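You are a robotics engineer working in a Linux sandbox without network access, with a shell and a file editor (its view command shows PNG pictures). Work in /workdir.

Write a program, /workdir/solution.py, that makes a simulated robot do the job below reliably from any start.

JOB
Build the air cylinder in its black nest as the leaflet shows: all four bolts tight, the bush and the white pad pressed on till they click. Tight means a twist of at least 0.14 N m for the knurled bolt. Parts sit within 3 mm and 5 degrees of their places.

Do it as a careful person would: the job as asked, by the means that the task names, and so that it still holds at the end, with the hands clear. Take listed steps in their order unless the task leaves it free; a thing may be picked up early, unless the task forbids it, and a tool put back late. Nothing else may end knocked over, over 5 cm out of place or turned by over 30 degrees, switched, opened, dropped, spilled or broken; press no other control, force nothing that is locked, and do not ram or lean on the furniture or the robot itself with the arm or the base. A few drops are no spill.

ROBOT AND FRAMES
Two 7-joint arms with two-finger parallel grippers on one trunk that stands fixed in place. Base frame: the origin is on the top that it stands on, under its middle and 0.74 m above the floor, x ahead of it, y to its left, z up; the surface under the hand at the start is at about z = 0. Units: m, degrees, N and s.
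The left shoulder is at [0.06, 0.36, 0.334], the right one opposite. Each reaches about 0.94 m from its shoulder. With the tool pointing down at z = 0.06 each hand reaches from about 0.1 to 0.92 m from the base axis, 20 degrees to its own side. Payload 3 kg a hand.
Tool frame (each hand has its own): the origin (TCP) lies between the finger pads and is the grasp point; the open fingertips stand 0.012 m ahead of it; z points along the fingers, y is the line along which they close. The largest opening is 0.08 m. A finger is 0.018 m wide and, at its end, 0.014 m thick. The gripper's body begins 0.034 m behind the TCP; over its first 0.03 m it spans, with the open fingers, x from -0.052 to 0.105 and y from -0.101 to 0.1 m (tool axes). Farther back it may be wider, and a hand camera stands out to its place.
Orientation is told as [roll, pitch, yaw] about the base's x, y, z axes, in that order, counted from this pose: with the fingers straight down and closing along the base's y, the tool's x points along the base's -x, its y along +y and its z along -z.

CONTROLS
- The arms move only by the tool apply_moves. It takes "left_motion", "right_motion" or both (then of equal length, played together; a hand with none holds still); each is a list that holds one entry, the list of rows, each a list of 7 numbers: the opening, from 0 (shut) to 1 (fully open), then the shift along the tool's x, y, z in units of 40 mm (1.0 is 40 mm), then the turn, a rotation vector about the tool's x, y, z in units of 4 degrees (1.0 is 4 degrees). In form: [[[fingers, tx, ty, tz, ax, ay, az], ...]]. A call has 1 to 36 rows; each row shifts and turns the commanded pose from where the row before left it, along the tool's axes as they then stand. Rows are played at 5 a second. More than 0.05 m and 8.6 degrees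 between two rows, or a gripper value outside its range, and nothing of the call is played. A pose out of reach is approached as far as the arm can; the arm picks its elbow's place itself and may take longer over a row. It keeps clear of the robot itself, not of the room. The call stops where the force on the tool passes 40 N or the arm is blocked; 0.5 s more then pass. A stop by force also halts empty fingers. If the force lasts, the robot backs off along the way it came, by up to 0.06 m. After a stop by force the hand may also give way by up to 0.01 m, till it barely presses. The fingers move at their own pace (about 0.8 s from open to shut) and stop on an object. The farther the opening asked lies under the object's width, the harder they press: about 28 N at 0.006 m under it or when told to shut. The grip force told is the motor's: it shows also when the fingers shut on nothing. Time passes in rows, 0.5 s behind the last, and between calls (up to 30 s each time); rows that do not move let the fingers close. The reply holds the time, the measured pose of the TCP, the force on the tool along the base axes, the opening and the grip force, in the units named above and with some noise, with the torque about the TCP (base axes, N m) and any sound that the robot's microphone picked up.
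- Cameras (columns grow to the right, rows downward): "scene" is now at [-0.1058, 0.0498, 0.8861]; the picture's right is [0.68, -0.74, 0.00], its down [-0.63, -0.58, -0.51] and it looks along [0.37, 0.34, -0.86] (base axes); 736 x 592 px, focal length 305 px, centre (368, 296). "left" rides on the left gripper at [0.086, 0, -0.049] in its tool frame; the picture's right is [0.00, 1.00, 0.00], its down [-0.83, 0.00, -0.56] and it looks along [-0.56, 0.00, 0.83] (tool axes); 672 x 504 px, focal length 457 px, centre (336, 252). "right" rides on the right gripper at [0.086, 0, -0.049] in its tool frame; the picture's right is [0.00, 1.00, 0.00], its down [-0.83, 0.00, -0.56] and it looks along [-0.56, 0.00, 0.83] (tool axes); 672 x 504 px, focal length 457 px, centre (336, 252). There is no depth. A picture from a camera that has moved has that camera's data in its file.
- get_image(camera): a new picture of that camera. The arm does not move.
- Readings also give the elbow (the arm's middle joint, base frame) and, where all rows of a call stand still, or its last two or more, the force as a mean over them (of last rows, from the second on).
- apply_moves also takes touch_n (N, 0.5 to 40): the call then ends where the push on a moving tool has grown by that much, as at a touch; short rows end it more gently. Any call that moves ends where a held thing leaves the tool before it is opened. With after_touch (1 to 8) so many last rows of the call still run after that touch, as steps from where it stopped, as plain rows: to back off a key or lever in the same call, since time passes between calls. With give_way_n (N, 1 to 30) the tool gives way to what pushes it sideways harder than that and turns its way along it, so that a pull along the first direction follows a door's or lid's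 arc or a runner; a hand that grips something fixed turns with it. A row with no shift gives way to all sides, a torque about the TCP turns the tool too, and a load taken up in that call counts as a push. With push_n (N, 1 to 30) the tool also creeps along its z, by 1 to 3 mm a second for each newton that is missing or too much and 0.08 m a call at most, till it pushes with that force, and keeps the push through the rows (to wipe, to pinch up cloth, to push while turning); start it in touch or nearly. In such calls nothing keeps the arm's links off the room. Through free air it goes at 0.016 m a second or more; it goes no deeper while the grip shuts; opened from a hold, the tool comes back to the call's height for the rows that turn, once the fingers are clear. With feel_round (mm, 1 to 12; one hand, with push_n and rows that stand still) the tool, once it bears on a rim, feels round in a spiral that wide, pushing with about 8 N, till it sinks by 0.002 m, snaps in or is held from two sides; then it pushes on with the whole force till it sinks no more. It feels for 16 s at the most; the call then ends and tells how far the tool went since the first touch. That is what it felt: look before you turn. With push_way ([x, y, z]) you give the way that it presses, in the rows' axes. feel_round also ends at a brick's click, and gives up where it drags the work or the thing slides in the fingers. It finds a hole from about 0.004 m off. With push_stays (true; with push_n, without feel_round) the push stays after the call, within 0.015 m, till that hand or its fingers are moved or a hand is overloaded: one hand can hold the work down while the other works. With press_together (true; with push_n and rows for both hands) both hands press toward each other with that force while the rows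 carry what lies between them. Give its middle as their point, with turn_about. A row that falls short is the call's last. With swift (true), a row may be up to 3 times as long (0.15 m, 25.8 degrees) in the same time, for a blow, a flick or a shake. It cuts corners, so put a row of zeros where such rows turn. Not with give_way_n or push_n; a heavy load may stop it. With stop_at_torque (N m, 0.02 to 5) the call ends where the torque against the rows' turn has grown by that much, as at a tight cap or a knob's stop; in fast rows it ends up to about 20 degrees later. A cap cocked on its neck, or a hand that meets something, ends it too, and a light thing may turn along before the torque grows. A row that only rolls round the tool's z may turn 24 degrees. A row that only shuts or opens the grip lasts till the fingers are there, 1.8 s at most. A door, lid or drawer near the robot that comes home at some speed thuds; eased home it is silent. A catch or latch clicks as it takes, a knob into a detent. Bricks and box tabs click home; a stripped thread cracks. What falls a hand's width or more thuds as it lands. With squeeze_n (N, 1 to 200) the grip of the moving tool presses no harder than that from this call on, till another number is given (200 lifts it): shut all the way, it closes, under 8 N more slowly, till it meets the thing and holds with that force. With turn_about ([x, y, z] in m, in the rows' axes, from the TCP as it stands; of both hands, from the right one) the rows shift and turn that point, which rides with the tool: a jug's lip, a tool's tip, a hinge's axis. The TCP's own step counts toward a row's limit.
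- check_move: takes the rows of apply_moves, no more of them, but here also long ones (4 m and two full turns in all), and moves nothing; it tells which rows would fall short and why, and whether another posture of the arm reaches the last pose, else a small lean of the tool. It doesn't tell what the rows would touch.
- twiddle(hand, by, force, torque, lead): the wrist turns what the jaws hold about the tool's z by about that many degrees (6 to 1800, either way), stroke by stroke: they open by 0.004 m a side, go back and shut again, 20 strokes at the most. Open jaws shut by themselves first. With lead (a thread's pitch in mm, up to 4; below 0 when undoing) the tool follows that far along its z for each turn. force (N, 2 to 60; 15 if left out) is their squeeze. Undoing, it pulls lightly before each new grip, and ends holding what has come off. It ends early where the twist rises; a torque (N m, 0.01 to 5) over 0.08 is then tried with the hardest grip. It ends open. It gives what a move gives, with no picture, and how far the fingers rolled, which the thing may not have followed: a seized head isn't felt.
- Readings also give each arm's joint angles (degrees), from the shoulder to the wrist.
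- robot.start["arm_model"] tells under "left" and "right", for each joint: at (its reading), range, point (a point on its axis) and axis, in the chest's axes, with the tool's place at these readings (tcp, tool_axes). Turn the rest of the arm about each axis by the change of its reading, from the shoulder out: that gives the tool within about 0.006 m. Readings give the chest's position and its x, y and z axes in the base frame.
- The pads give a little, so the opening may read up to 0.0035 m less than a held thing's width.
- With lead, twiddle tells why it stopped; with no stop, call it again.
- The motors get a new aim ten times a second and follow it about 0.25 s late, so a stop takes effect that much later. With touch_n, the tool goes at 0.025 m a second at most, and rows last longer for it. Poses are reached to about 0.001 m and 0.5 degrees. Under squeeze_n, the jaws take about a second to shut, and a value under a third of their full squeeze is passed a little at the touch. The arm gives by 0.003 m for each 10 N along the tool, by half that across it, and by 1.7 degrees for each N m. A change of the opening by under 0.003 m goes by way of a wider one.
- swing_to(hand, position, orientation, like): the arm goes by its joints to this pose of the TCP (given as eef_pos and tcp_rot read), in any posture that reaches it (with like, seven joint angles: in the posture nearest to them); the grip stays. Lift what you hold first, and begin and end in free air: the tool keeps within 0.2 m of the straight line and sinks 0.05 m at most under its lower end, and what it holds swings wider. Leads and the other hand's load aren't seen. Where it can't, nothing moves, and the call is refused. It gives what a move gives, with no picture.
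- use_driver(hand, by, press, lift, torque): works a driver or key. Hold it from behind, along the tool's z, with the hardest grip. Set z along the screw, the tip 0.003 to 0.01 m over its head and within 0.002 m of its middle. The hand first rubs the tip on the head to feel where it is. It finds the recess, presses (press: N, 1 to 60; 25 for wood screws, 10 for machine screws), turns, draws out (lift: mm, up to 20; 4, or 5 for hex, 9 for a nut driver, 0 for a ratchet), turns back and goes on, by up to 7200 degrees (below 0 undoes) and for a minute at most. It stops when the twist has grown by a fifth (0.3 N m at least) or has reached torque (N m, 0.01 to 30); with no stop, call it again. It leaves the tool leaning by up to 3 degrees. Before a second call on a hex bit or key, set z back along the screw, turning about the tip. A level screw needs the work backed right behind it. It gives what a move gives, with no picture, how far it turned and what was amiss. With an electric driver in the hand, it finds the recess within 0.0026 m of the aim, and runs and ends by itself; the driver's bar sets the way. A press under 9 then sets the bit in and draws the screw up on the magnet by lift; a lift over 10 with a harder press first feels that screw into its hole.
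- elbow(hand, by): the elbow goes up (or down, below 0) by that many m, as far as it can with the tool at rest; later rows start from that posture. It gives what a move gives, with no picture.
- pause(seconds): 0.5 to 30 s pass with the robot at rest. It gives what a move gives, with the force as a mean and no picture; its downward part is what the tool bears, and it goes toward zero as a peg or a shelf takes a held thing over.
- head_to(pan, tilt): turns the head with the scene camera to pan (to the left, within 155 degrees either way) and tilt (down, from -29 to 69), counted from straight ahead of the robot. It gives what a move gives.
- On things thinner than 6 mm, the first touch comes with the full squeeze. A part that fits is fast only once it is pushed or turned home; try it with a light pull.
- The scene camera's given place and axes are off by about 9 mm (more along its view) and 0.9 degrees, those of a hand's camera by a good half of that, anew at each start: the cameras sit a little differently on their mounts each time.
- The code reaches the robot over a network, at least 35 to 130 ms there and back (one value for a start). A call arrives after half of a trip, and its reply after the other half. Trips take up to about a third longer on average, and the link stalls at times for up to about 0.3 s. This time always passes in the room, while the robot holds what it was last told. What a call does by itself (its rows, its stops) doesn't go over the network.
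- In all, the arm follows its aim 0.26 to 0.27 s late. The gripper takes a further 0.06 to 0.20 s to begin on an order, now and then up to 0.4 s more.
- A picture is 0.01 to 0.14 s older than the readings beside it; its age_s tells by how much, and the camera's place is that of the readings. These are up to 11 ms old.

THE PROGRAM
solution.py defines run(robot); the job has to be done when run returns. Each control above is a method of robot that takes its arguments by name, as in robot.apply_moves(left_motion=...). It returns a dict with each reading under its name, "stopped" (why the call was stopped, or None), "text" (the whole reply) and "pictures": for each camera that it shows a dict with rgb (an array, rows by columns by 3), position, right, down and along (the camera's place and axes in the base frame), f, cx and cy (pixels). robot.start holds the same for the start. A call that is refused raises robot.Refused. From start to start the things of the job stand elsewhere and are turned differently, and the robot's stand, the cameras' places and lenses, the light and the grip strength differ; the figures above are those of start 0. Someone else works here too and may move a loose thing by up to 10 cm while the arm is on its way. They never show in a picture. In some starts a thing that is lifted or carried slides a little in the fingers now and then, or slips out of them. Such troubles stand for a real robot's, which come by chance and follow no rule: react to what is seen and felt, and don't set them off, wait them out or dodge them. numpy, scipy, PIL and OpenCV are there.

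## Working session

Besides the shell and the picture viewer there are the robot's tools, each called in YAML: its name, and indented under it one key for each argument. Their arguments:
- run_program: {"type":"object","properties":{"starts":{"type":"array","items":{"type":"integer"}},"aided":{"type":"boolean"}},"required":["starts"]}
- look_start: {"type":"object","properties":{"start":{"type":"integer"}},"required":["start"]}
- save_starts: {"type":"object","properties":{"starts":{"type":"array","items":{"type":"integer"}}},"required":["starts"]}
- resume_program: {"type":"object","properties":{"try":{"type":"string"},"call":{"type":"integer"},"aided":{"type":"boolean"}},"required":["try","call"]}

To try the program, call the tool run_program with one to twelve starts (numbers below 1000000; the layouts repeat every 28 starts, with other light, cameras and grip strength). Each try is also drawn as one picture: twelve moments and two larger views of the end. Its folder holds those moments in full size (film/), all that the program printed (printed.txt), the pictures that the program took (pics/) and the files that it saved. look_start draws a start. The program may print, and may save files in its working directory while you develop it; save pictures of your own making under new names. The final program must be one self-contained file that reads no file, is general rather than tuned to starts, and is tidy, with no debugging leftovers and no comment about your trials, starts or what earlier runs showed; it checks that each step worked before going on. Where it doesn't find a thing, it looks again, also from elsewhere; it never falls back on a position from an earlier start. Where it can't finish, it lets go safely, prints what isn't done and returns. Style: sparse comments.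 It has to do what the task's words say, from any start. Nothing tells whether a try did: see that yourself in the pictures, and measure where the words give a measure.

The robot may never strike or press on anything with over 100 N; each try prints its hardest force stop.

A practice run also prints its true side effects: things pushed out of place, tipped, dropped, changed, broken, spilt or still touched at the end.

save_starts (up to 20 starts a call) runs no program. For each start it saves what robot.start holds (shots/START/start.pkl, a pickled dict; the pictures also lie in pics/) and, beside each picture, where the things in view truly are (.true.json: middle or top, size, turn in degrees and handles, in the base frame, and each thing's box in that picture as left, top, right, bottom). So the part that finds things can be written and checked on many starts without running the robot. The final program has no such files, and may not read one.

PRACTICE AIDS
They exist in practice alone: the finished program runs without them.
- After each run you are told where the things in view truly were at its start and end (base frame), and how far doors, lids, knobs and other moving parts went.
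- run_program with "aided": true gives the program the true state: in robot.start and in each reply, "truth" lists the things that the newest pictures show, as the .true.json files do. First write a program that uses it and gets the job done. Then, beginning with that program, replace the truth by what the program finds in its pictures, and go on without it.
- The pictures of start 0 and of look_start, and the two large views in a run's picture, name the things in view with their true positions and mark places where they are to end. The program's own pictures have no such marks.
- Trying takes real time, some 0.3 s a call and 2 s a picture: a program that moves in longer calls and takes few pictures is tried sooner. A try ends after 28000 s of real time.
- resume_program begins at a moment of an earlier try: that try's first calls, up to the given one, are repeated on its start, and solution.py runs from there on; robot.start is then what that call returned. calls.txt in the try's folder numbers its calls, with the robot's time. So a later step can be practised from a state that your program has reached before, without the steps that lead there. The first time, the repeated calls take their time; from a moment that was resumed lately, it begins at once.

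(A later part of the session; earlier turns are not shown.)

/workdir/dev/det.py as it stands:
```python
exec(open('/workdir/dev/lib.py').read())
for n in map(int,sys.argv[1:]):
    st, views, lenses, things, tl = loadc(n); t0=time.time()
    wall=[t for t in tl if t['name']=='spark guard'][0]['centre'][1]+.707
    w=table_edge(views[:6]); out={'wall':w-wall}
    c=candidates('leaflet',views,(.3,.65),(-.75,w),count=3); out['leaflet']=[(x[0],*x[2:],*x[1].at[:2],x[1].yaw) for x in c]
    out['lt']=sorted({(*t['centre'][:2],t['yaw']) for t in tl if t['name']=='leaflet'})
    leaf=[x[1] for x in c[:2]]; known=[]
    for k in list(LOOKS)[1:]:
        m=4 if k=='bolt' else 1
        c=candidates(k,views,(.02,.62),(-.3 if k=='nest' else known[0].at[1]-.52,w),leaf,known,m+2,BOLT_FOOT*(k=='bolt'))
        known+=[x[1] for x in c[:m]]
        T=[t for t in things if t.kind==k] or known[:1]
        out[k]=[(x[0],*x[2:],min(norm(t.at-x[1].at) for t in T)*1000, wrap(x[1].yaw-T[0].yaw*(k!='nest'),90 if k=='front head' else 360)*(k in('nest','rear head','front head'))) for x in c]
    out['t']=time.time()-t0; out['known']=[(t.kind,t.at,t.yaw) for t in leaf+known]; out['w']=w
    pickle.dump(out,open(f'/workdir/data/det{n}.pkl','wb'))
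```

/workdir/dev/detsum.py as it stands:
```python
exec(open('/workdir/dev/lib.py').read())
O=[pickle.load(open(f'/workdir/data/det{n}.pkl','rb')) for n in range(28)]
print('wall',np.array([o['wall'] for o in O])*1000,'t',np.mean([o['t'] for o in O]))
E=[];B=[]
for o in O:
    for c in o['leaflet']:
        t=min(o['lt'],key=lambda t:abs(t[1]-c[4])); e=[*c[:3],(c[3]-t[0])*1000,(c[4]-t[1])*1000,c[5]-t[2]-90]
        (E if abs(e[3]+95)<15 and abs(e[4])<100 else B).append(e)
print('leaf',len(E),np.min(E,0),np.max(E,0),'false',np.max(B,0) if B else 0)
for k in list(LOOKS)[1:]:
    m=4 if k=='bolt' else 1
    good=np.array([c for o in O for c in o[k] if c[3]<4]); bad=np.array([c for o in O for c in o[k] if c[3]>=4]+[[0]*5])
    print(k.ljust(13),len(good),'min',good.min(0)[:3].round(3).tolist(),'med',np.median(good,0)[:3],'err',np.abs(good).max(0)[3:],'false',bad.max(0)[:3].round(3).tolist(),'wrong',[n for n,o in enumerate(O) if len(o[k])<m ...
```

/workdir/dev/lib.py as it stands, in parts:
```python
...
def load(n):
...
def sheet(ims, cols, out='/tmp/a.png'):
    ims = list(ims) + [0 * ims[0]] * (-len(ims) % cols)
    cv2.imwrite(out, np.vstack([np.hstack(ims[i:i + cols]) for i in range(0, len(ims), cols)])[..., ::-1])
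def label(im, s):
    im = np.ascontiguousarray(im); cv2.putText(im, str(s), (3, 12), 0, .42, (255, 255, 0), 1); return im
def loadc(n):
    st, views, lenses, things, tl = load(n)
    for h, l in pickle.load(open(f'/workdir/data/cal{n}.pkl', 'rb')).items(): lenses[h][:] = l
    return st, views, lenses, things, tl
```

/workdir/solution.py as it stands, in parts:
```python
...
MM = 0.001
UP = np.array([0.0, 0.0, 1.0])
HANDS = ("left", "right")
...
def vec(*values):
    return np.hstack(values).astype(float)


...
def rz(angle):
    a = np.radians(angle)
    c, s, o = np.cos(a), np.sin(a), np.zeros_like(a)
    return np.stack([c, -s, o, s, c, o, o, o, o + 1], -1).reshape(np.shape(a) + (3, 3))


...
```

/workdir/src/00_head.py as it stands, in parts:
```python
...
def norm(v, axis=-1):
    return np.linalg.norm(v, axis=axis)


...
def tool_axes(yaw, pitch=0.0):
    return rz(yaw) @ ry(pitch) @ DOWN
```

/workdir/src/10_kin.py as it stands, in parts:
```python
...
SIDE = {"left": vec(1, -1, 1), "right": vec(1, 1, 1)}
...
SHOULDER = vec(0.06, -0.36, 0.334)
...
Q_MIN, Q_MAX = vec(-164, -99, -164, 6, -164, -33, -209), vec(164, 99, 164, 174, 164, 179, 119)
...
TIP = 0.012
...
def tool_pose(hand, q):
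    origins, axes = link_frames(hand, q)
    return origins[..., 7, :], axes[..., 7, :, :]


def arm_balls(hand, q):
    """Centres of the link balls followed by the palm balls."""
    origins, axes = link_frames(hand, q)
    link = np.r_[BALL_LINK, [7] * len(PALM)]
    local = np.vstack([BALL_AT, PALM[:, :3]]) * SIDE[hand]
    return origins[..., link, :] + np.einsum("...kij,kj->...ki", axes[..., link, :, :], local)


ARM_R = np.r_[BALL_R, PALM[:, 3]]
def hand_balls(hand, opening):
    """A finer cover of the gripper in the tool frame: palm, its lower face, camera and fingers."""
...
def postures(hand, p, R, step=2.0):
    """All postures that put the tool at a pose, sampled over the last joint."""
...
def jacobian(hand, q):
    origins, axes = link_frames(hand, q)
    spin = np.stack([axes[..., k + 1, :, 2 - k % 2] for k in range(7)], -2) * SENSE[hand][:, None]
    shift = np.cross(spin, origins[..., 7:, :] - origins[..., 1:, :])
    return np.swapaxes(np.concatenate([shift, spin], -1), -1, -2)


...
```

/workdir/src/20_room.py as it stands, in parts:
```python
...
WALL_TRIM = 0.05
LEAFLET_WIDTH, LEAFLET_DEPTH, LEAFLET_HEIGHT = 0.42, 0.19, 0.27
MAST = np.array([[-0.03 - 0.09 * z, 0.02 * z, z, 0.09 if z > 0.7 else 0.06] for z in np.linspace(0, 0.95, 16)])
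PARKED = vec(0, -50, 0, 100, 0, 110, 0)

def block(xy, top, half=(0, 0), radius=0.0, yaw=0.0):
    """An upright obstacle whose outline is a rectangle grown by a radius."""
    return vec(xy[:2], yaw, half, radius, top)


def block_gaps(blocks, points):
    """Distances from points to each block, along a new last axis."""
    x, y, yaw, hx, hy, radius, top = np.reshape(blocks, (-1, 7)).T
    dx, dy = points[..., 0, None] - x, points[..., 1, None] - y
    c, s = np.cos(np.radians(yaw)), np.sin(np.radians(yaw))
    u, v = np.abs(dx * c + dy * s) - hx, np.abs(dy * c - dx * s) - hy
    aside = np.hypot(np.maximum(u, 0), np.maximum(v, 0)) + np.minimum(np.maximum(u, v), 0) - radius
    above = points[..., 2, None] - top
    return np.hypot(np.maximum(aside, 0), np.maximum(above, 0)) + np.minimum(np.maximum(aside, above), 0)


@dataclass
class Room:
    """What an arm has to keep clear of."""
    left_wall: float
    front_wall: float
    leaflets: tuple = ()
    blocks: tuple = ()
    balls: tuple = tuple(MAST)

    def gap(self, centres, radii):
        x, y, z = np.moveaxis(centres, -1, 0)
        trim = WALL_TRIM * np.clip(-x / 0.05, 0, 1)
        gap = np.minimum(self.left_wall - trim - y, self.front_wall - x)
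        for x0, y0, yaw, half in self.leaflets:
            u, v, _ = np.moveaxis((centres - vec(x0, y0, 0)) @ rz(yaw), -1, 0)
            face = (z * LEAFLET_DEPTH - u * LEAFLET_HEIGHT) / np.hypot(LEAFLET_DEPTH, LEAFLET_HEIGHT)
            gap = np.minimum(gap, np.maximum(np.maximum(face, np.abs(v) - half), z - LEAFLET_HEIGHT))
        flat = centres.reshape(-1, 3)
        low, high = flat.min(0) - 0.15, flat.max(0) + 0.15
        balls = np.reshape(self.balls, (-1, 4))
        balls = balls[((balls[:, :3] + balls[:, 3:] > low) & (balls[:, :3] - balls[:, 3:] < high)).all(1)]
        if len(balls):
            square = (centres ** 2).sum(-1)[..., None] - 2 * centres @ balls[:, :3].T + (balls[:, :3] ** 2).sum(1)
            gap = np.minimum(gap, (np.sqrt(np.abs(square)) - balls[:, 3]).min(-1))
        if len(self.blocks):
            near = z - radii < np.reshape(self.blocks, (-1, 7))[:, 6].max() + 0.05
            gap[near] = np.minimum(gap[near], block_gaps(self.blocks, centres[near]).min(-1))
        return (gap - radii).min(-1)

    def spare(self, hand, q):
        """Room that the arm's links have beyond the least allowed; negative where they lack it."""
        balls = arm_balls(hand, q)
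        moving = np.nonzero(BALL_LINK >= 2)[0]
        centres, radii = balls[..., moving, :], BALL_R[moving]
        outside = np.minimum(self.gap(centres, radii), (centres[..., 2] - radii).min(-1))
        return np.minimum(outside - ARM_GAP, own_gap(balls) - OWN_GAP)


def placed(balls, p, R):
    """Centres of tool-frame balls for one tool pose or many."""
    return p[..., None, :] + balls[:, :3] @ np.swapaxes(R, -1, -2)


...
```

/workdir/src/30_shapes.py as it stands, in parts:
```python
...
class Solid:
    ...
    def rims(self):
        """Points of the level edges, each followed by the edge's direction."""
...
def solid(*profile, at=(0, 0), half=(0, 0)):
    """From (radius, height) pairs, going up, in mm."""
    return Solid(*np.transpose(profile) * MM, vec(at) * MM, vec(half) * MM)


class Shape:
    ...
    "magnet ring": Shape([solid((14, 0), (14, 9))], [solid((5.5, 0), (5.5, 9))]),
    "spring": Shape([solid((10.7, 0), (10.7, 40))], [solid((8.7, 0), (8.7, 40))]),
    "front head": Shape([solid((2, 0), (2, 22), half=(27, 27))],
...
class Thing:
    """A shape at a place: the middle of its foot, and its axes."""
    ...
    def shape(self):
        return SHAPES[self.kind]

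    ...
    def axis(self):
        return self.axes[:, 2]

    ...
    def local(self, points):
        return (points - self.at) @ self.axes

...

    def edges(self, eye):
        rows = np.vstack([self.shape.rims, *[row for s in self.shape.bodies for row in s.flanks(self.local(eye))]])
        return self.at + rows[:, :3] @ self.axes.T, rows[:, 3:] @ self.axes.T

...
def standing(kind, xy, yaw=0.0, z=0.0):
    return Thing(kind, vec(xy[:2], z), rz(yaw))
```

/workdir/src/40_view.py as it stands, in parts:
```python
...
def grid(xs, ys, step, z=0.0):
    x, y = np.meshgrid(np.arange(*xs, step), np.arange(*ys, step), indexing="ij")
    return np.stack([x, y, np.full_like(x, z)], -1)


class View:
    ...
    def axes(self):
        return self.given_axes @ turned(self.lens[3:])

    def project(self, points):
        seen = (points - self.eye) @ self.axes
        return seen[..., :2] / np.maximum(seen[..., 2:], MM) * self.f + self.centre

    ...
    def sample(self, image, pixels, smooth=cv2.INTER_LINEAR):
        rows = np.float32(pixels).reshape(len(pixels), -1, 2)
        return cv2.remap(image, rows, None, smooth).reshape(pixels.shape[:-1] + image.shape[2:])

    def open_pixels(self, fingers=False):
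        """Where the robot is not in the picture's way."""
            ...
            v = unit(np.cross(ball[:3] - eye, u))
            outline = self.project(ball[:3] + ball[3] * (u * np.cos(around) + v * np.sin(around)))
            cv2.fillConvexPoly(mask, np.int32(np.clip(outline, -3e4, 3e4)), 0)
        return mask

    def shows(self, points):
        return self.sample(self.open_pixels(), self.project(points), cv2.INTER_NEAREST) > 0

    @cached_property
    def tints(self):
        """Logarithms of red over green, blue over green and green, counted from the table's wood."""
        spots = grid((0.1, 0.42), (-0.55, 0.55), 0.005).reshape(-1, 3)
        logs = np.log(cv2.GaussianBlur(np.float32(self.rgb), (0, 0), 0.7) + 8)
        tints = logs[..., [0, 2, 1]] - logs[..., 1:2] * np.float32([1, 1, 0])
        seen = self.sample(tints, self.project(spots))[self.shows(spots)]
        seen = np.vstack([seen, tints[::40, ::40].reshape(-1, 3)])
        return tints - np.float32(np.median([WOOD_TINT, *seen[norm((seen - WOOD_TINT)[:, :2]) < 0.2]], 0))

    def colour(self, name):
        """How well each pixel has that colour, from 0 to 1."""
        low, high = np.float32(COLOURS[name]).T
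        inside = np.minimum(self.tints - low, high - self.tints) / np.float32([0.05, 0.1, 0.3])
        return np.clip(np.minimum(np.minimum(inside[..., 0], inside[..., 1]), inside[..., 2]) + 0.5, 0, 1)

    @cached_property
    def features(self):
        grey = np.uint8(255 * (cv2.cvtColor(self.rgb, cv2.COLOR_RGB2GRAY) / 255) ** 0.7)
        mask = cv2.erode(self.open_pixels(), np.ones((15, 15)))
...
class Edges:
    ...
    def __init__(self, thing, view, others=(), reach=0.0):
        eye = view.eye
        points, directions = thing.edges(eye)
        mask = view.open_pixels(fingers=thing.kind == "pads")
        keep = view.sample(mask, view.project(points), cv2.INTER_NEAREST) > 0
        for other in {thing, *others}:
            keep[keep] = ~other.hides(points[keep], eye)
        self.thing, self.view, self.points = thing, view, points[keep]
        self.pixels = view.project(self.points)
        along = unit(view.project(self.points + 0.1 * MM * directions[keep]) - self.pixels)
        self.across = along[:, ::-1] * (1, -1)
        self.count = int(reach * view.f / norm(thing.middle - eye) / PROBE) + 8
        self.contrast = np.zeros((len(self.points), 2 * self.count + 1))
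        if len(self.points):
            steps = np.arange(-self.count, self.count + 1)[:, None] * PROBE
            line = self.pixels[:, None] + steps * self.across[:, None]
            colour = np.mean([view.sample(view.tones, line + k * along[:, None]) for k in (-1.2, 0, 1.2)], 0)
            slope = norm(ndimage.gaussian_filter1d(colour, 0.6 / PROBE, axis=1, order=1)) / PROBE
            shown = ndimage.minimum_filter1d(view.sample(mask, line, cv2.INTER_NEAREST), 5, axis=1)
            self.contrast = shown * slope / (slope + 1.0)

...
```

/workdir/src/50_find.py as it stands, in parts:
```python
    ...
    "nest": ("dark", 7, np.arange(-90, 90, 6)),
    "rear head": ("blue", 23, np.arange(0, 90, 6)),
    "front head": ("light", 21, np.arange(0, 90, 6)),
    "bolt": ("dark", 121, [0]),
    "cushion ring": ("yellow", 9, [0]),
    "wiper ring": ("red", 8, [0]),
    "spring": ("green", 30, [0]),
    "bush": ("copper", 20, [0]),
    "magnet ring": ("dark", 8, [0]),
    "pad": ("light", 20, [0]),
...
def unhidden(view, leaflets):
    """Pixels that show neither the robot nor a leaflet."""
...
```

```bash
cd /workdir
python - <<'E'
s=open('src/20_room.py').read()
a=s.index('@dataclass\nclass Room'); b=s.index('    def spare')
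s=s[:a]+'''@dataclass
class Room:
    """What an arm has to keep clear of. Clutter is a field of distances to all that has no model."""
    left_wall: float
    front_wall: float
    leaflets: tuple = ()
    blocks: tuple = ()
    balls: tuple = tuple(MAST)
    clutter: np.ndarray = None

    def gap(self, centres, radii):
        x, y, z = np.moveaxis(centres, -1, 0)
        trim = WALL_TRIM * np.clip(-x / 0.05, 0, 1)
        gap = np.minimum(self.left_wall - trim - y, self.front_wall - x)
        for leaflet in self.leaflets:
            u, v, _ = np.moveaxis(leaflet.local(centres), -1, 0)
            face = (z * LEAFLET_DEPTH - u * LEAFLET_HEIGHT) / np.hypot(LEAFLET_DEPTH, LEAFLET_HEIGHT)
            gap = np.minimum(gap, np.maximum(np.maximum(face, np.abs(v) - LEAFLET_WIDTH / 2), z - LEAFLET_HEIGHT))
        flat = centres.reshape(-1, 3)
        low, high = flat.min(0) - 0.15, flat.max(0) + 0.15
        balls = np.reshape(self.balls, (-1, 4))
        balls = balls[((balls[:, :3] + balls[:, 3:] > low) & (balls[:, :3] - balls[:, 3:] < high)).all(1)]
        if len(balls):
            square = (centres ** 2).sum(-1)[..., None] - 2 * centres @ balls[:, :3].T + (balls[:, :3] ** 2).sum(1)
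            gap = np.minimum(gap, (np.sqrt(np.abs(square)) - balls[:, 3]).min(-1))
        if len(self.blocks):
            near = z - radii < np.reshape(self.blocks, (-1, 7))[:, 6].max() + 0.05
            gap[near] = np.minimum(gap[near], block_gaps(self.blocks, centres[near]).min(-1))
        if self.clutter is not None:
            cells = np.moveaxis((centres - FIELD_FROM) / VOXEL, -1, 0)
            gap = np.minimum(gap, ndimage.map_coordinates(self.clutter, cells, order=1, mode="nearest"))
        return (gap - radii).min(-1)

'''+s[b:]
s=s.replace("PARKED = ","FIELD_FROM, FIELD_TO, VOXEL = vec(-0.1, -0.8, 0), vec(0.8, 1.0, 0.5), 0.01\nPARKED = ")
open('src/20_room.py','w').write(s)

s=open('src/30_shapes.py').read()
s=s.replace('''    def edges(self, eye):''','''    def blocks(self):
        if self.axis[2] < 0.99:
            heading, half = np.degrees(np.arctan2(self.axis[1], self.axis[0])), norm((self.middle - self.at)[:2])
            top = max(self.at[2], self.top[2]) + self.shape.radius * norm(self.axis[:2])
            return [block(self.middle, top, (half, 0), self.shape.radius, heading)]
        return [block(self.at + self.axes @ vec(s.at, z), self.at[2] + z, s.half, r, self.yaw)
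                for s in self.shape.bodies for k, (r, z) in enumerate(zip(s.radii, s.heights))
                if (s.radii[k + 1:] < r).all()]

    def balls(self):
        """Balls that cover it."""
        body = self.shape.bodies[0]
        if body.half.any():
            points, radii = self.shape.rims[::3, :3], 5 * MM
        else:
            heights = np.linspace(0, self.shape.height, int(self.shape.height / 0.012) + 2)
            rings = np.interp(heights, body.heights, body.radii)[:, None, None] * rz(np.arange(0, 360, 45))[:, 0]
            points, radii = (rings + heights[:, None, None] * UP).reshape(-1, 3), 2 * MM
        return np.c_[self.at + points @ self.axes.T, np.full(len(points), radii)]

    def carried(self, at, axes):
        """From a tool's frame into the base frame."""
        return Thing(self.kind, at + axes @ self.at, axes @ self.axes)

    def in_tool(self, at, axes):
        return Thing(self.kind, (self.at - at) @ axes, axes.T @ self.axes)

    def edges(self, eye):''')
s=s.replace('''    "spring": Shape([solid((10.7, 0), (10.7, 40))], [solid((8.7, 0), (8.7, 40))]),''','''    "spring": Shape([solid((10.7, 0), (10.7, 40))]),''')
open('src/30_shapes.py','w').write(s)

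s=open('src/40_view.py').read()
s=s.replace('''    @cached_property
    def features(self):''','''    @cached_property
    def coils(self):
        """The spring as a filled outline."""
        green = self.colour("green")
        count, labels = cv2.connectedComponents(cv2.dilate(np.uint8(green > 0.5), np.ones((5, 5))))
        filled = np.zeros(self.rgb.shape, np.float32)
        for k in range(1, count):
            cv2.fillConvexPoly(filled, cv2.convexHull(np.argwhere((labels == k) & (green > 0.5))[:, ::-1]), (3, 3, 3))
        return cv2.GaussianBlur(filled, (0, 0), 1)

    @cached_property
    def features(self):''')
s=s.replace('''            colour = np.mean([view.sample(view.tones,''','''            image = view.coils if thing.kind == "spring" else view.tones
            colour = np.mean([view.sample(image,''')
open('src/40_view.py','w').write(s)

s=open('src/50_find.py').read()
s+='''def clutter_heights(views, room):
    """For each cell of the table, how high things without a model may reach: up to where wood shows behind."""
    points = grid(*np.c_[FIELD_FROM, FIELD_TO][:2], VOXEL)
    woods = [np.uint8(view.colour("wood") > 0.5) * view.open_pixels() for view in views]
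    woods = [cv2.erode(cv2.medianBlur(wood, 3), np.ones((5, 5))) for wood in woods]
    free = np.array([sum(view.sample(wood, view.project(points + z * UP), cv2.INTER_NEAREST)
                         for view, wood in zip(views, woods)) for z in np.arange(0, LEAFLET_HEIGHT, VOXEL)]) > 0
    heights = np.argmax(np.concatenate([free[:-2] & free[1:-1] & free[2:], np.ones_like(free[:1])]), 0) * VOXEL
    shown = sum(view.shows(points) for view in views)
    modelled = room.gap(points[..., None, :], 0) < 0.012
    return np.where(modelled | (shown < 2), 0, heights)


def clutter_field(heights):
    """Distances to the clutter. Tall things are given more room, as leads may hang from them."""
    tall = ndimage.grey_dilation(ndimage.grey_opening(heights * (heights > 0.15), size=3), size=7)
    levels = np.arange(FIELD_FROM[2], FIELD_TO[2], VOXEL)
    taken = levels < 1.2 * np.maximum(heights, tall)[..., None]
    return np.float32((ndimage.distance_transform_edt(~taken) - 0.6) * VOXEL)


'''
open('src/50_find.py','w').write(s)
E
cat >> dev/lib.py <<'E'
def scene(n):
    o = pickle.load(open(f'/workdir/data/det{n}.pkl', 'rb')); T = [standing(k, at, yaw, at[2]) for k, at, yaw in o['known']]
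    nest = [t for t in T if t.kind == 'nest'][0]; leaf = min([t for t in T if t.kind == 'leaflet'], key=lambda t: abs(t.at[1] - nest.at[1]))
    T = [t for t in T if t.kind != 'leaflet']; B = np.array([t.at for t in T if t.kind == 'bolt']); d = np.linalg.svd(B - B.mean(0))[2][0]
    T.append(standing('bolt block', B.mean(0), np.degrees(np.arctan2(d[1], d[0]))))
    return Room(o['w'] - .003, leaf.at[0] + LEAFLET_DEPTH, (leaf,)), T
E
cat > /tmp/t.py <<'E'
exec(open('/workdir/dev/lib.py').read())
ims=[]
for n in range(28):
    st, views, lenses, things, tl = loadc(n); room,T=scene(n); t0=time.time()
    feet=[block(SHOULDER*SIDE[h]-vec(.04,0,0),.1,(.045,.01),.085) for h in HANDS]
    H=clutter_heights(views,replace(room,blocks=[b for t in T for b in t.blocks()]+feet)); F=clutter_field(H)
    pickle.dump(H,open(f'/workdir/data/H{n}.pkl','wb'))
    im=cv2.applyColorMap(np.uint8(np.sqrt(H/.28)*255),cv2.COLORMAP_TURBO)[...,::-1]*(H>0)[...,None]
    im=cv2.resize(np.uint8(im),None,fx=2,fy=2,interpolation=0)
    for t in T: cv2.circle(im,tuple(np.int32((t.at-FIELD_FROM)[1::-1]/VOXEL*2+1)),1,(255,255,255),-1)
    ims.append(label(im[160:10:-1,320:60:-1],n))
print(time.time()-t0); sheet(ims,6)
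E
python /tmp/t.py
```

```text
0.4495208263397217
```

View /tmp/a.png

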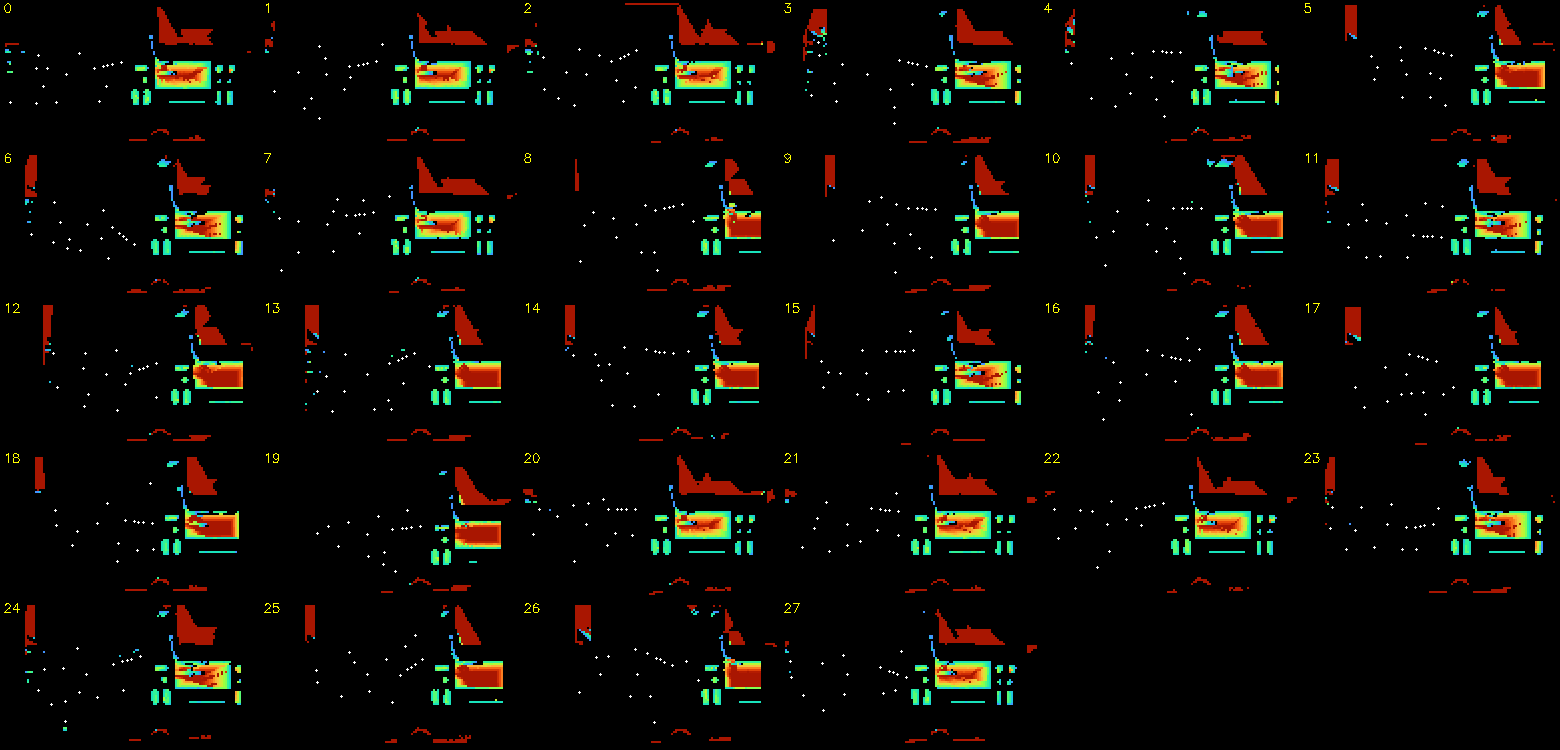

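```bash
cd /workdir && python - <<'E'
s=open('src/50_find.py').read()
a=s.index('    shown = sum(view.shows(points) for view in views)'); b=s.index('def clutter_field')
s=s[:a]+'''    unseen = sum(view.sample(unhidden(view, room.leaflets), view.project(points), cv2.INTER_NEAREST)
                 for view in views) < 2
    x, y = points[..., 0], points[..., 1]
    gap = replace(room, blocks=(*room.blocks, *ARM_FEET)).gap(points[..., None, :], 0)
    heights[unseen | (gap < 0.012) | (x < 0.03) | (y > room.left_wall - 0.04)] = 0
    heights[(gap < 0.05) & ~ndimage.binary_opening(heights > 0, np.ones((2, 2)))] = 0
    for leaflet in room.leaflets:
        heights[unseen & (x > leaflet.at[0]) & (y < leaflet.at[1] - LEAFLET_WIDTH - 0.05)] = LEAFLET_HEIGHT
    return heights


'''+s[b:]
s=s.replace("levels < 1.2 * np.maximum","levels < np.maximum")
open('src/50_find.py','w').write(s)
s=open('src/20_room.py').read()
s=s.replace('''def block_gaps''','''ARM_FEET = [block(SHOULDER * SIDE[hand] - vec(0.04, 0, 0), 0.1, (0.045, 0.01), 0.085) for hand in HANDS]


def block_gaps''')
open('src/20_room.py','w').write(s)
s=open('/tmp/t.py').read().replace("+feet","")
open('dev/clut.py','w').write(s)
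E
cat > src/60_plan.py <<'E'
# ---------------------------------------------------------------- choosing grips and postures

PITCHES = (0, 12, -12, 24, -24, 36, -36, 48, -48)
# How far below its top, in mm, the fingertips take each part, and how wide it is there.
HOLDS = {"rear head": (12, 58), "cushion ring": (5, 26), "barrel": (22, 38), "piston": (24, 10),
         "magnet ring": (7.5, 28), "spring": (16, 21.5), "front head": (10, 58), "bush": (8, 24),
         "bolt": (15, 18), "wiper ring": (7.5, 20), "pad": (16, 22)}
PORT_HOLD = 5.5
FINGER_PLAY = 0.012


@dataclass
class Grip:
    """A part as it sits in the tool frame."""
    held: Thing
    width: float
    cost: float

    def tool_for(self, thing, spin=0.0):
        axes = thing.axes @ rz(spin) @ self.held.axes.T
        return thing.at - axes @ self.held.at, axes


def spins(kind):
    """Turns about its axis that leave a part the same."""
    return np.arange(0, 360, {"rear head": 360, "front head": 90}.get(kind, 15))


def grips(kind):
    depth, width = HOLDS[kind]
    ways = [(0, depth, 0)]
    if kind == "rear head":
        ways += [(180, depth, 0), (90, PORT_HOLD, 2), (270, PORT_HOLD, 2)]
    found = []
    for (turn, depth, cost), pitch in itertools.product(ways, PITCHES):
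        axes, inset = tool_axes(turn, pitch), min(depth * MM / 2, TIP)
        corner = inset * np.cos(np.radians(pitch)) + 7 * MM * abs(np.sin(np.radians(pitch)))
        contact = max(SHAPES[kind].height - depth * MM + inset, corner + 1.5 * MM)
        if not (cost and pitch):
            held = standing(kind, (0, 0)).in_tool(contact * UP - axes[:, 2] * (TIP - inset), axes)
            found.append(Grip(held, width * MM, cost + bool(pitch) + abs(pitch) / 15))
    return sorted(found, key=lambda grip: grip.cost)


@dataclass
class Stance:
    """A tool pose, reached straight down from a posture that lies higher by the rise."""
    hand: str
    grip: Grip
    at: np.ndarray
    axes: np.ndarray
    rise: float
    posture: np.ndarray
    cost: float


def lowered(hand, q, drop):
    """The postures that an arm goes through as its tool sinks."""
    start, passed = tool_pose(hand, q)[0], [q]
    for depth in np.linspace(0, drop, int(drop / 0.025) + 2)[1:]:
        for _ in range(2):
            J = jacobian(hand, q)
            error = np.pad(start - depth * UP - tool_pose(hand, q)[0], ((0, 0), (0, 3)))
            q = q + np.degrees(J.swapaxes(1, 2) @ np.linalg.solve(J @ J.swapaxes(1, 2) + 1e-5 * np.eye(6),
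                                                                  error[..., None]))[..., 0]
        passed.append(q)
    return np.array(passed)


def strain(q):
    """A cost that grows near the joints' limits and away from the plain elbow-up posture."""
    room = np.minimum(q - np.maximum(Q_MIN, (-180, -180, -180, 34, -180, -180, -360)), Q_MAX - q)
    room = (room * (1, 1, 1, 1.6, 1, 1, 0.7)).min(-1)
    cost = 1.5 * np.clip(1 - room / 20, 0, 1) + np.abs(q[..., 2]) / 90 + np.abs(q[..., 4]) / 150
    return np.where(room > 4, cost, np.inf)


def crowding(gap, enough):
    return np.where(gap >= 0, 1.5 * np.clip(1 - gap / enough, 0, 1), np.inf)


def best_stance(hand, room, grip, poses, rise, limit=np.inf):
    """The cheapest stance at one of the poses, each given with its own cost; None if none is under the limit."""
    balls, best = hand_balls(hand, grip.width + FINGER_PLAY), None
    for at, axes, cost in poses:
        cost = cost + crowding(room.gap(placed(balls, at, axes), balls[:, 3]) - 4 * MM, 0.015)
        q = postures(hand, at + rise * UP, axes, 3.0) if cost < limit else np.zeros((0, 7))
        q = q[cost + strain(q) < limit]
        if not len(q):
            continue
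        passed = lowered(hand, q, rise)
        costs = cost + strain(passed).max(0) + np.abs(np.diff(passed, axis=0)).max((0, 2)) / 30
        passed, costs = passed[:, costs < limit], costs[costs < limit]
        if len(costs):
            costs += crowding(room.spare(hand, passed[[0, len(passed) // 2, -1]]).min(0), 0.025)
            if costs.min() < limit:
                limit = costs.min()
                best = Stance(hand, grip, at, axes, rise, passed[0, costs.argmin()], limit)
    return best


E
cat > /tmp/t.py <<'E'
exec(open('/workdir/dev/lib.py').read())
SEAT={"rear head":(8,50),"cushion ring":(28,50),"barrel":(26,40),"piston":(32,85),"magnet ring":(100,70),"spring":(75,90),"front head":(90,75),"bush":(100,70),"bolt":(10,120),"wiper ring":(133,40),"pad":(130,40)}
for n in map(int,sys.argv[1:]):
    base,T=scene(n); base.clutter=clutter_field(pickle.load(open(f'/workdir/data/H{n}.pkl','rb'))); nest=T[0]; t0=time.time(); out=[]
    def room(h,skip): return replace(base,blocks=[b for t in T if t not in skip for b in t.blocks()],balls=np.vstack([MAST,np.c_[arm_balls(HANDS[h=='left'],PARKED),ARM_R+.01]]))
    for k in SEAT:
        for i,t in enumerate([t for t in T if t.kind==k]):
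            goal=standing(k,nest.at+(vec(BOLT_HOLES[i],0)*MM if k=='bolt' else 0),nest.yaw,SEAT[k][0]*MM)
            best=(np.inf,); bp=(np.inf,); bq=(np.inf,)
            for g in grips(k):
                for h in HANDS:
                    if g.cost>=best[0]: continue
                    a=best_stance(h,room(h,[t]),g,[(*g.tool_for(t,s),0) for s in spins(k)],.07,best[0]-g.cost)
                    b=best_stance(h,room(h,[t,nest]),g,[(*g.tool_for(goal,s),0) for s in spins(k)],SEAT[k][1]*MM,best[0]-g.cost)
                    p=round(np.degrees(np.arcsin(g.held.axis[0])))
                    if a: bp=min(bp,(a.cost+g.cost/2,h[0],p))
                    if b: bq=min(bq,(b.cost+g.cost,h[0],p))
                    if a and b: best=min(best,(a.cost+b.cost+g.cost,h[0],p))
            f=lambda b:'NONE' if len(b)<2 else f'{b[1]}{b[2] or ""}:{b[0]:.1f}'
            out.append(f(best) if best[0]<bp[0]+bq[0]+2.5 else f'[{f(bp)}>{f(bq)}]')
            T.remove(t)
    print(n,nest.at[:2],*out,round(time.time()-t0))
E
export OMP_NUM_THREADS=1; python dev/clut.py; (python /tmp/t.py $(seq 0 13) >/tmp/o1 &  python /tmp/t.py $(seq 14 27) >/tmp/o2; wait); cat /tmp/o1 /tmp/o2
```

```text
0.44592976570129395
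0 [0.33 0.47] l:4.9 l12:3.9 l24:3.2 l:2.7 l-12:4.1 l-12:3.0 l36:5.2 l:2.9 l12:2.8 l24:3.4 l-12:2.7 l24:3.0 r-24:3.7 r24:3.7 10
1 [0.33 0.47] [NONE>l:3.3] l:5.3 r24:4.7 l:2.8 l24:4.0 l:2.7 l:2.8 l:2.7 l:1.8 r-24:3.6 l-12:2.7 l24:3.0 l48:5.5 r24:3.8 10
2 [0.33 0.47] [r:3.1>l:2.3] r24:4.0 l-12:3.2 l:2.7 l-24:3.4 l:2.7 l36:4.8 l24:3.4 l:2.0 r-24:3.3 l:2.6 l:2.9 r-24:3.3 l-24:3.1 8
3 [0.33 0.36] l:3.2 l-12:4.9 l-24:6.3 l36:4.5 [NONE>r:0.2] l24:3.5 r:0.7 r-24:3.9 r-12:2.1 r:0.7 r:0.3 r:1.0 r-12:2.2 r:0.6 9
4 [0.33 0.37] [NONE>r:1.3] r24:3.7 r:0.4 [l:0.5>r:0.1] l24:4.3 r:0.6 r:0.5 l-48:6.7 r-12:2.1 r:0.8 r:0.2 r:1.1 r:0.2 r-12:2.3 9
5 [0.33 0.27] [r:2.7>r:2.1] r:3.6 r:0.2 r:0.2 r-12:3.1 l24:3.1 r:0.2 r-12:2.8 r:0.3 r:0.2 r:0.3 r:0.4 r:1.3 r:0.3 6
6 [0.33 0.36] l12:6.7 l-12:7.8 r-24:5.0 [l:1.4>r:0.1] l-24:4.7 l36:4.4 [NONE>r:0.2] r-24:3.8 r-12:2.0 r:0.8 r:0.2 r:1.0 l24:3.3 r:2.4 10
7 [0.33 0.46] l12:5.7 l-12:4.4 l:2.7 l-12:3.5 l:3.6 l:2.7 l:3.4 r24:3.9 l:2.8 l24:3.5 l-12:2.8 l24:3.1 l48:5.5 l36:5.3 9
8 [0.33 0.22] r24:6.9 [NONE>r:0.1] r:0.2 r24:2.8 l-24:4.6 r:0.5 r24:3.5 r:1.9 r:0.2 r:0.3 r:0.4 r:0.4 r:0.3 r:1.6 6
9 [0.33 0.26] r:2.1 r:0.9 r:0.2 r:0.2 r:0.6 l-24:4.9 r-24:5.9 r:1.5 r:0.3 r:0.3 r:0.3 r:0.4 r12:2.4 r:0.5 5
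10 [0.33 0.26] r:3.6 [l48:6.3>r:0.1] r-12:3.3 r:0.2 l-24:4.7 r24:2.9 r:1.0 r:0.9 r:0.3 r:0.2 r:0.2 r:0.5 r:1.5 r:0.2 7
11 [0.33 0.37] [l24:2.1>r:0.2] [NONE>r:0.2] l36:7.6 l36:4.0 l24:4.2 r:0.4 [l:0.3>r:0.3] r:0.6 r-12:2.1 r:0.7 r:0.5 r:1.2 r-12:3.9 r:0.2 9
12 [0.33 0.27] l-12:6.5 r-36:5.1 r-12:2.0 r-12:2.7 r-12:4.1 l-24:4.9 r:0.3 r12:2.0 r:0.4 r:0.2 r:0.3 r:0.4 r:0.7 r:1.6 8
13 [0.33 0.26] l:3.2 r-12:2.5 l24:3.3 r-24:3.0 l48:9.1 l-24:5.3 r:0.6 r:2.4 r:0.5 r:0.3 r:0.2 r:0.4 r:0.2 r:1.3 8
14 [0.33 0.26] [NONE>r:0.1] r:1.9 r:0.2 [l:0.2>r:0.1] r-24:5.3 r-12:2.0 r-12:2.2 r:1.5 r:0.3 r:0.3 r:0.2 r:0.4 r:0.2 r:1.8 7
15 [0.33 0.37] l:4.0 l:4.3 r:1.0 [l:0.4>r:0.1] r-24:4.7 r-24:4.8 [l:2.4>r:0.2] l36:6.3 r12:2.0 r:0.7 r:0.2 r:1.0 l24:3.2 r:0.2 10
16 [0.33 0.27] l:3.6 [NONE>r:0.4] r-24:5.7 r:0.2 [NONE>r:0.1] r:2.2 r:2.2 r:0.5 r:0.2 r:0.3 r:0.3 r:0.4 l36:6.3 r:0.2 7
17 [0.33 0.27] [l48:4.5>r12:4.1] [l48:5.7>r:0.4] r:0.6 r:1.5 r:1.2 [r-36:2.5>r:0.1] r:1.7 r:0.4 r:0.3 r:0.2 r:0.2 r:0.4 r:0.3 r:0.5 5
18 [0.33 0.31] l:3.8 [l36:3.1>r:0.1] r:0.3 r:0.2 r12:2.7 l24:3.6 r-12:2.6 r:0.5 r:0.2 r:0.7 r:0.3 r:0.6 r:1.8 r:0.2 6
19 [0.28 0.26] [NONE>r:0.9] r:1.0 r:0.6 r-24:3.2 [l:3.6>r:0.5] r-24:3.4 r:0.6 r:1.0 r:0.5 r:1.6 r:0.3 r:1.1 r:1.8 r-12:2.3 7
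20 [0.33 0.47] l:2.6 l:5.4 l-12:3.8 l:3.1 [NONE>l:2.5] l:2.7 l36:5.4 r-24:3.4 l:1.7 r-24:3.4 l-12:2.9 l24:3.1 r24:3.5 l:3.0 9
21 [0.33 0.46] l24:4.4 r-24:5.0 l:2.7 l:2.9 l:3.2 l:2.8 l:2.8 r24:3.9 l:2.1 r-24:3.6 l-12:2.7 l24:3.1 l12:5.0 r24:3.9 9
22 [0.33 0.46] l:5.6 l-12:4.8 l48:5.4 l:3.0 l48:5.3 l:2.7 l:3.3 r24:4.6 l:2.1 r-24:3.7 l:2.5 l:3.1 r24:3.7 l:2.7 9
23 [0.33 0.36] l24:7.2 l48:5.7 l-36:5.9 l-36:5.6 r:1.9 l36:4.4 [l:0.3>r:0.2] r:0.6 r-12:2.1 r:0.7 r:0.3 r:1.0 r:1.5 r:1.0 7
24 [0.33 0.37] r:6.2 r:0.3 l48:9.9 [l:0.4>r:0.1] l24:5.8 l-24:5.1 l24:4.0 l48:5.0 r12:2.2 r:0.7 r:0.2 r:1.1 r-12:4.8 [l:0.2>r:0.1] 11
25 [0.33 0.26] [NONE>r:0.1] r12:2.2 r:0.2 r:0.7 l36:4.9 l-24:4.8 r:0.4 r:0.7 r:0.5 r:0.3 r:0.6 r:0.6 r12:2.6 r:1.0 6
26 [0.33 0.21] [l:5.1>r:0.1] r:0.7 l12:2.8 r-48:6.5 r36:5.2 r12:2.1 r24:3.5 r:1.0 r:0.2 r:0.4 r:0.3 r:0.2 r:0.2 r24:3.3 7
27 [0.33 0.46] l:8.8 l-24:6.0 l:2.7 l-12:4.1 l36:4.8 r24:4.9 l12:4.0 r24:5.3 l-12:3.5 r-24:3.5 l12:2.9 l24:3.0 l:2.6 l24:4.0 13
```

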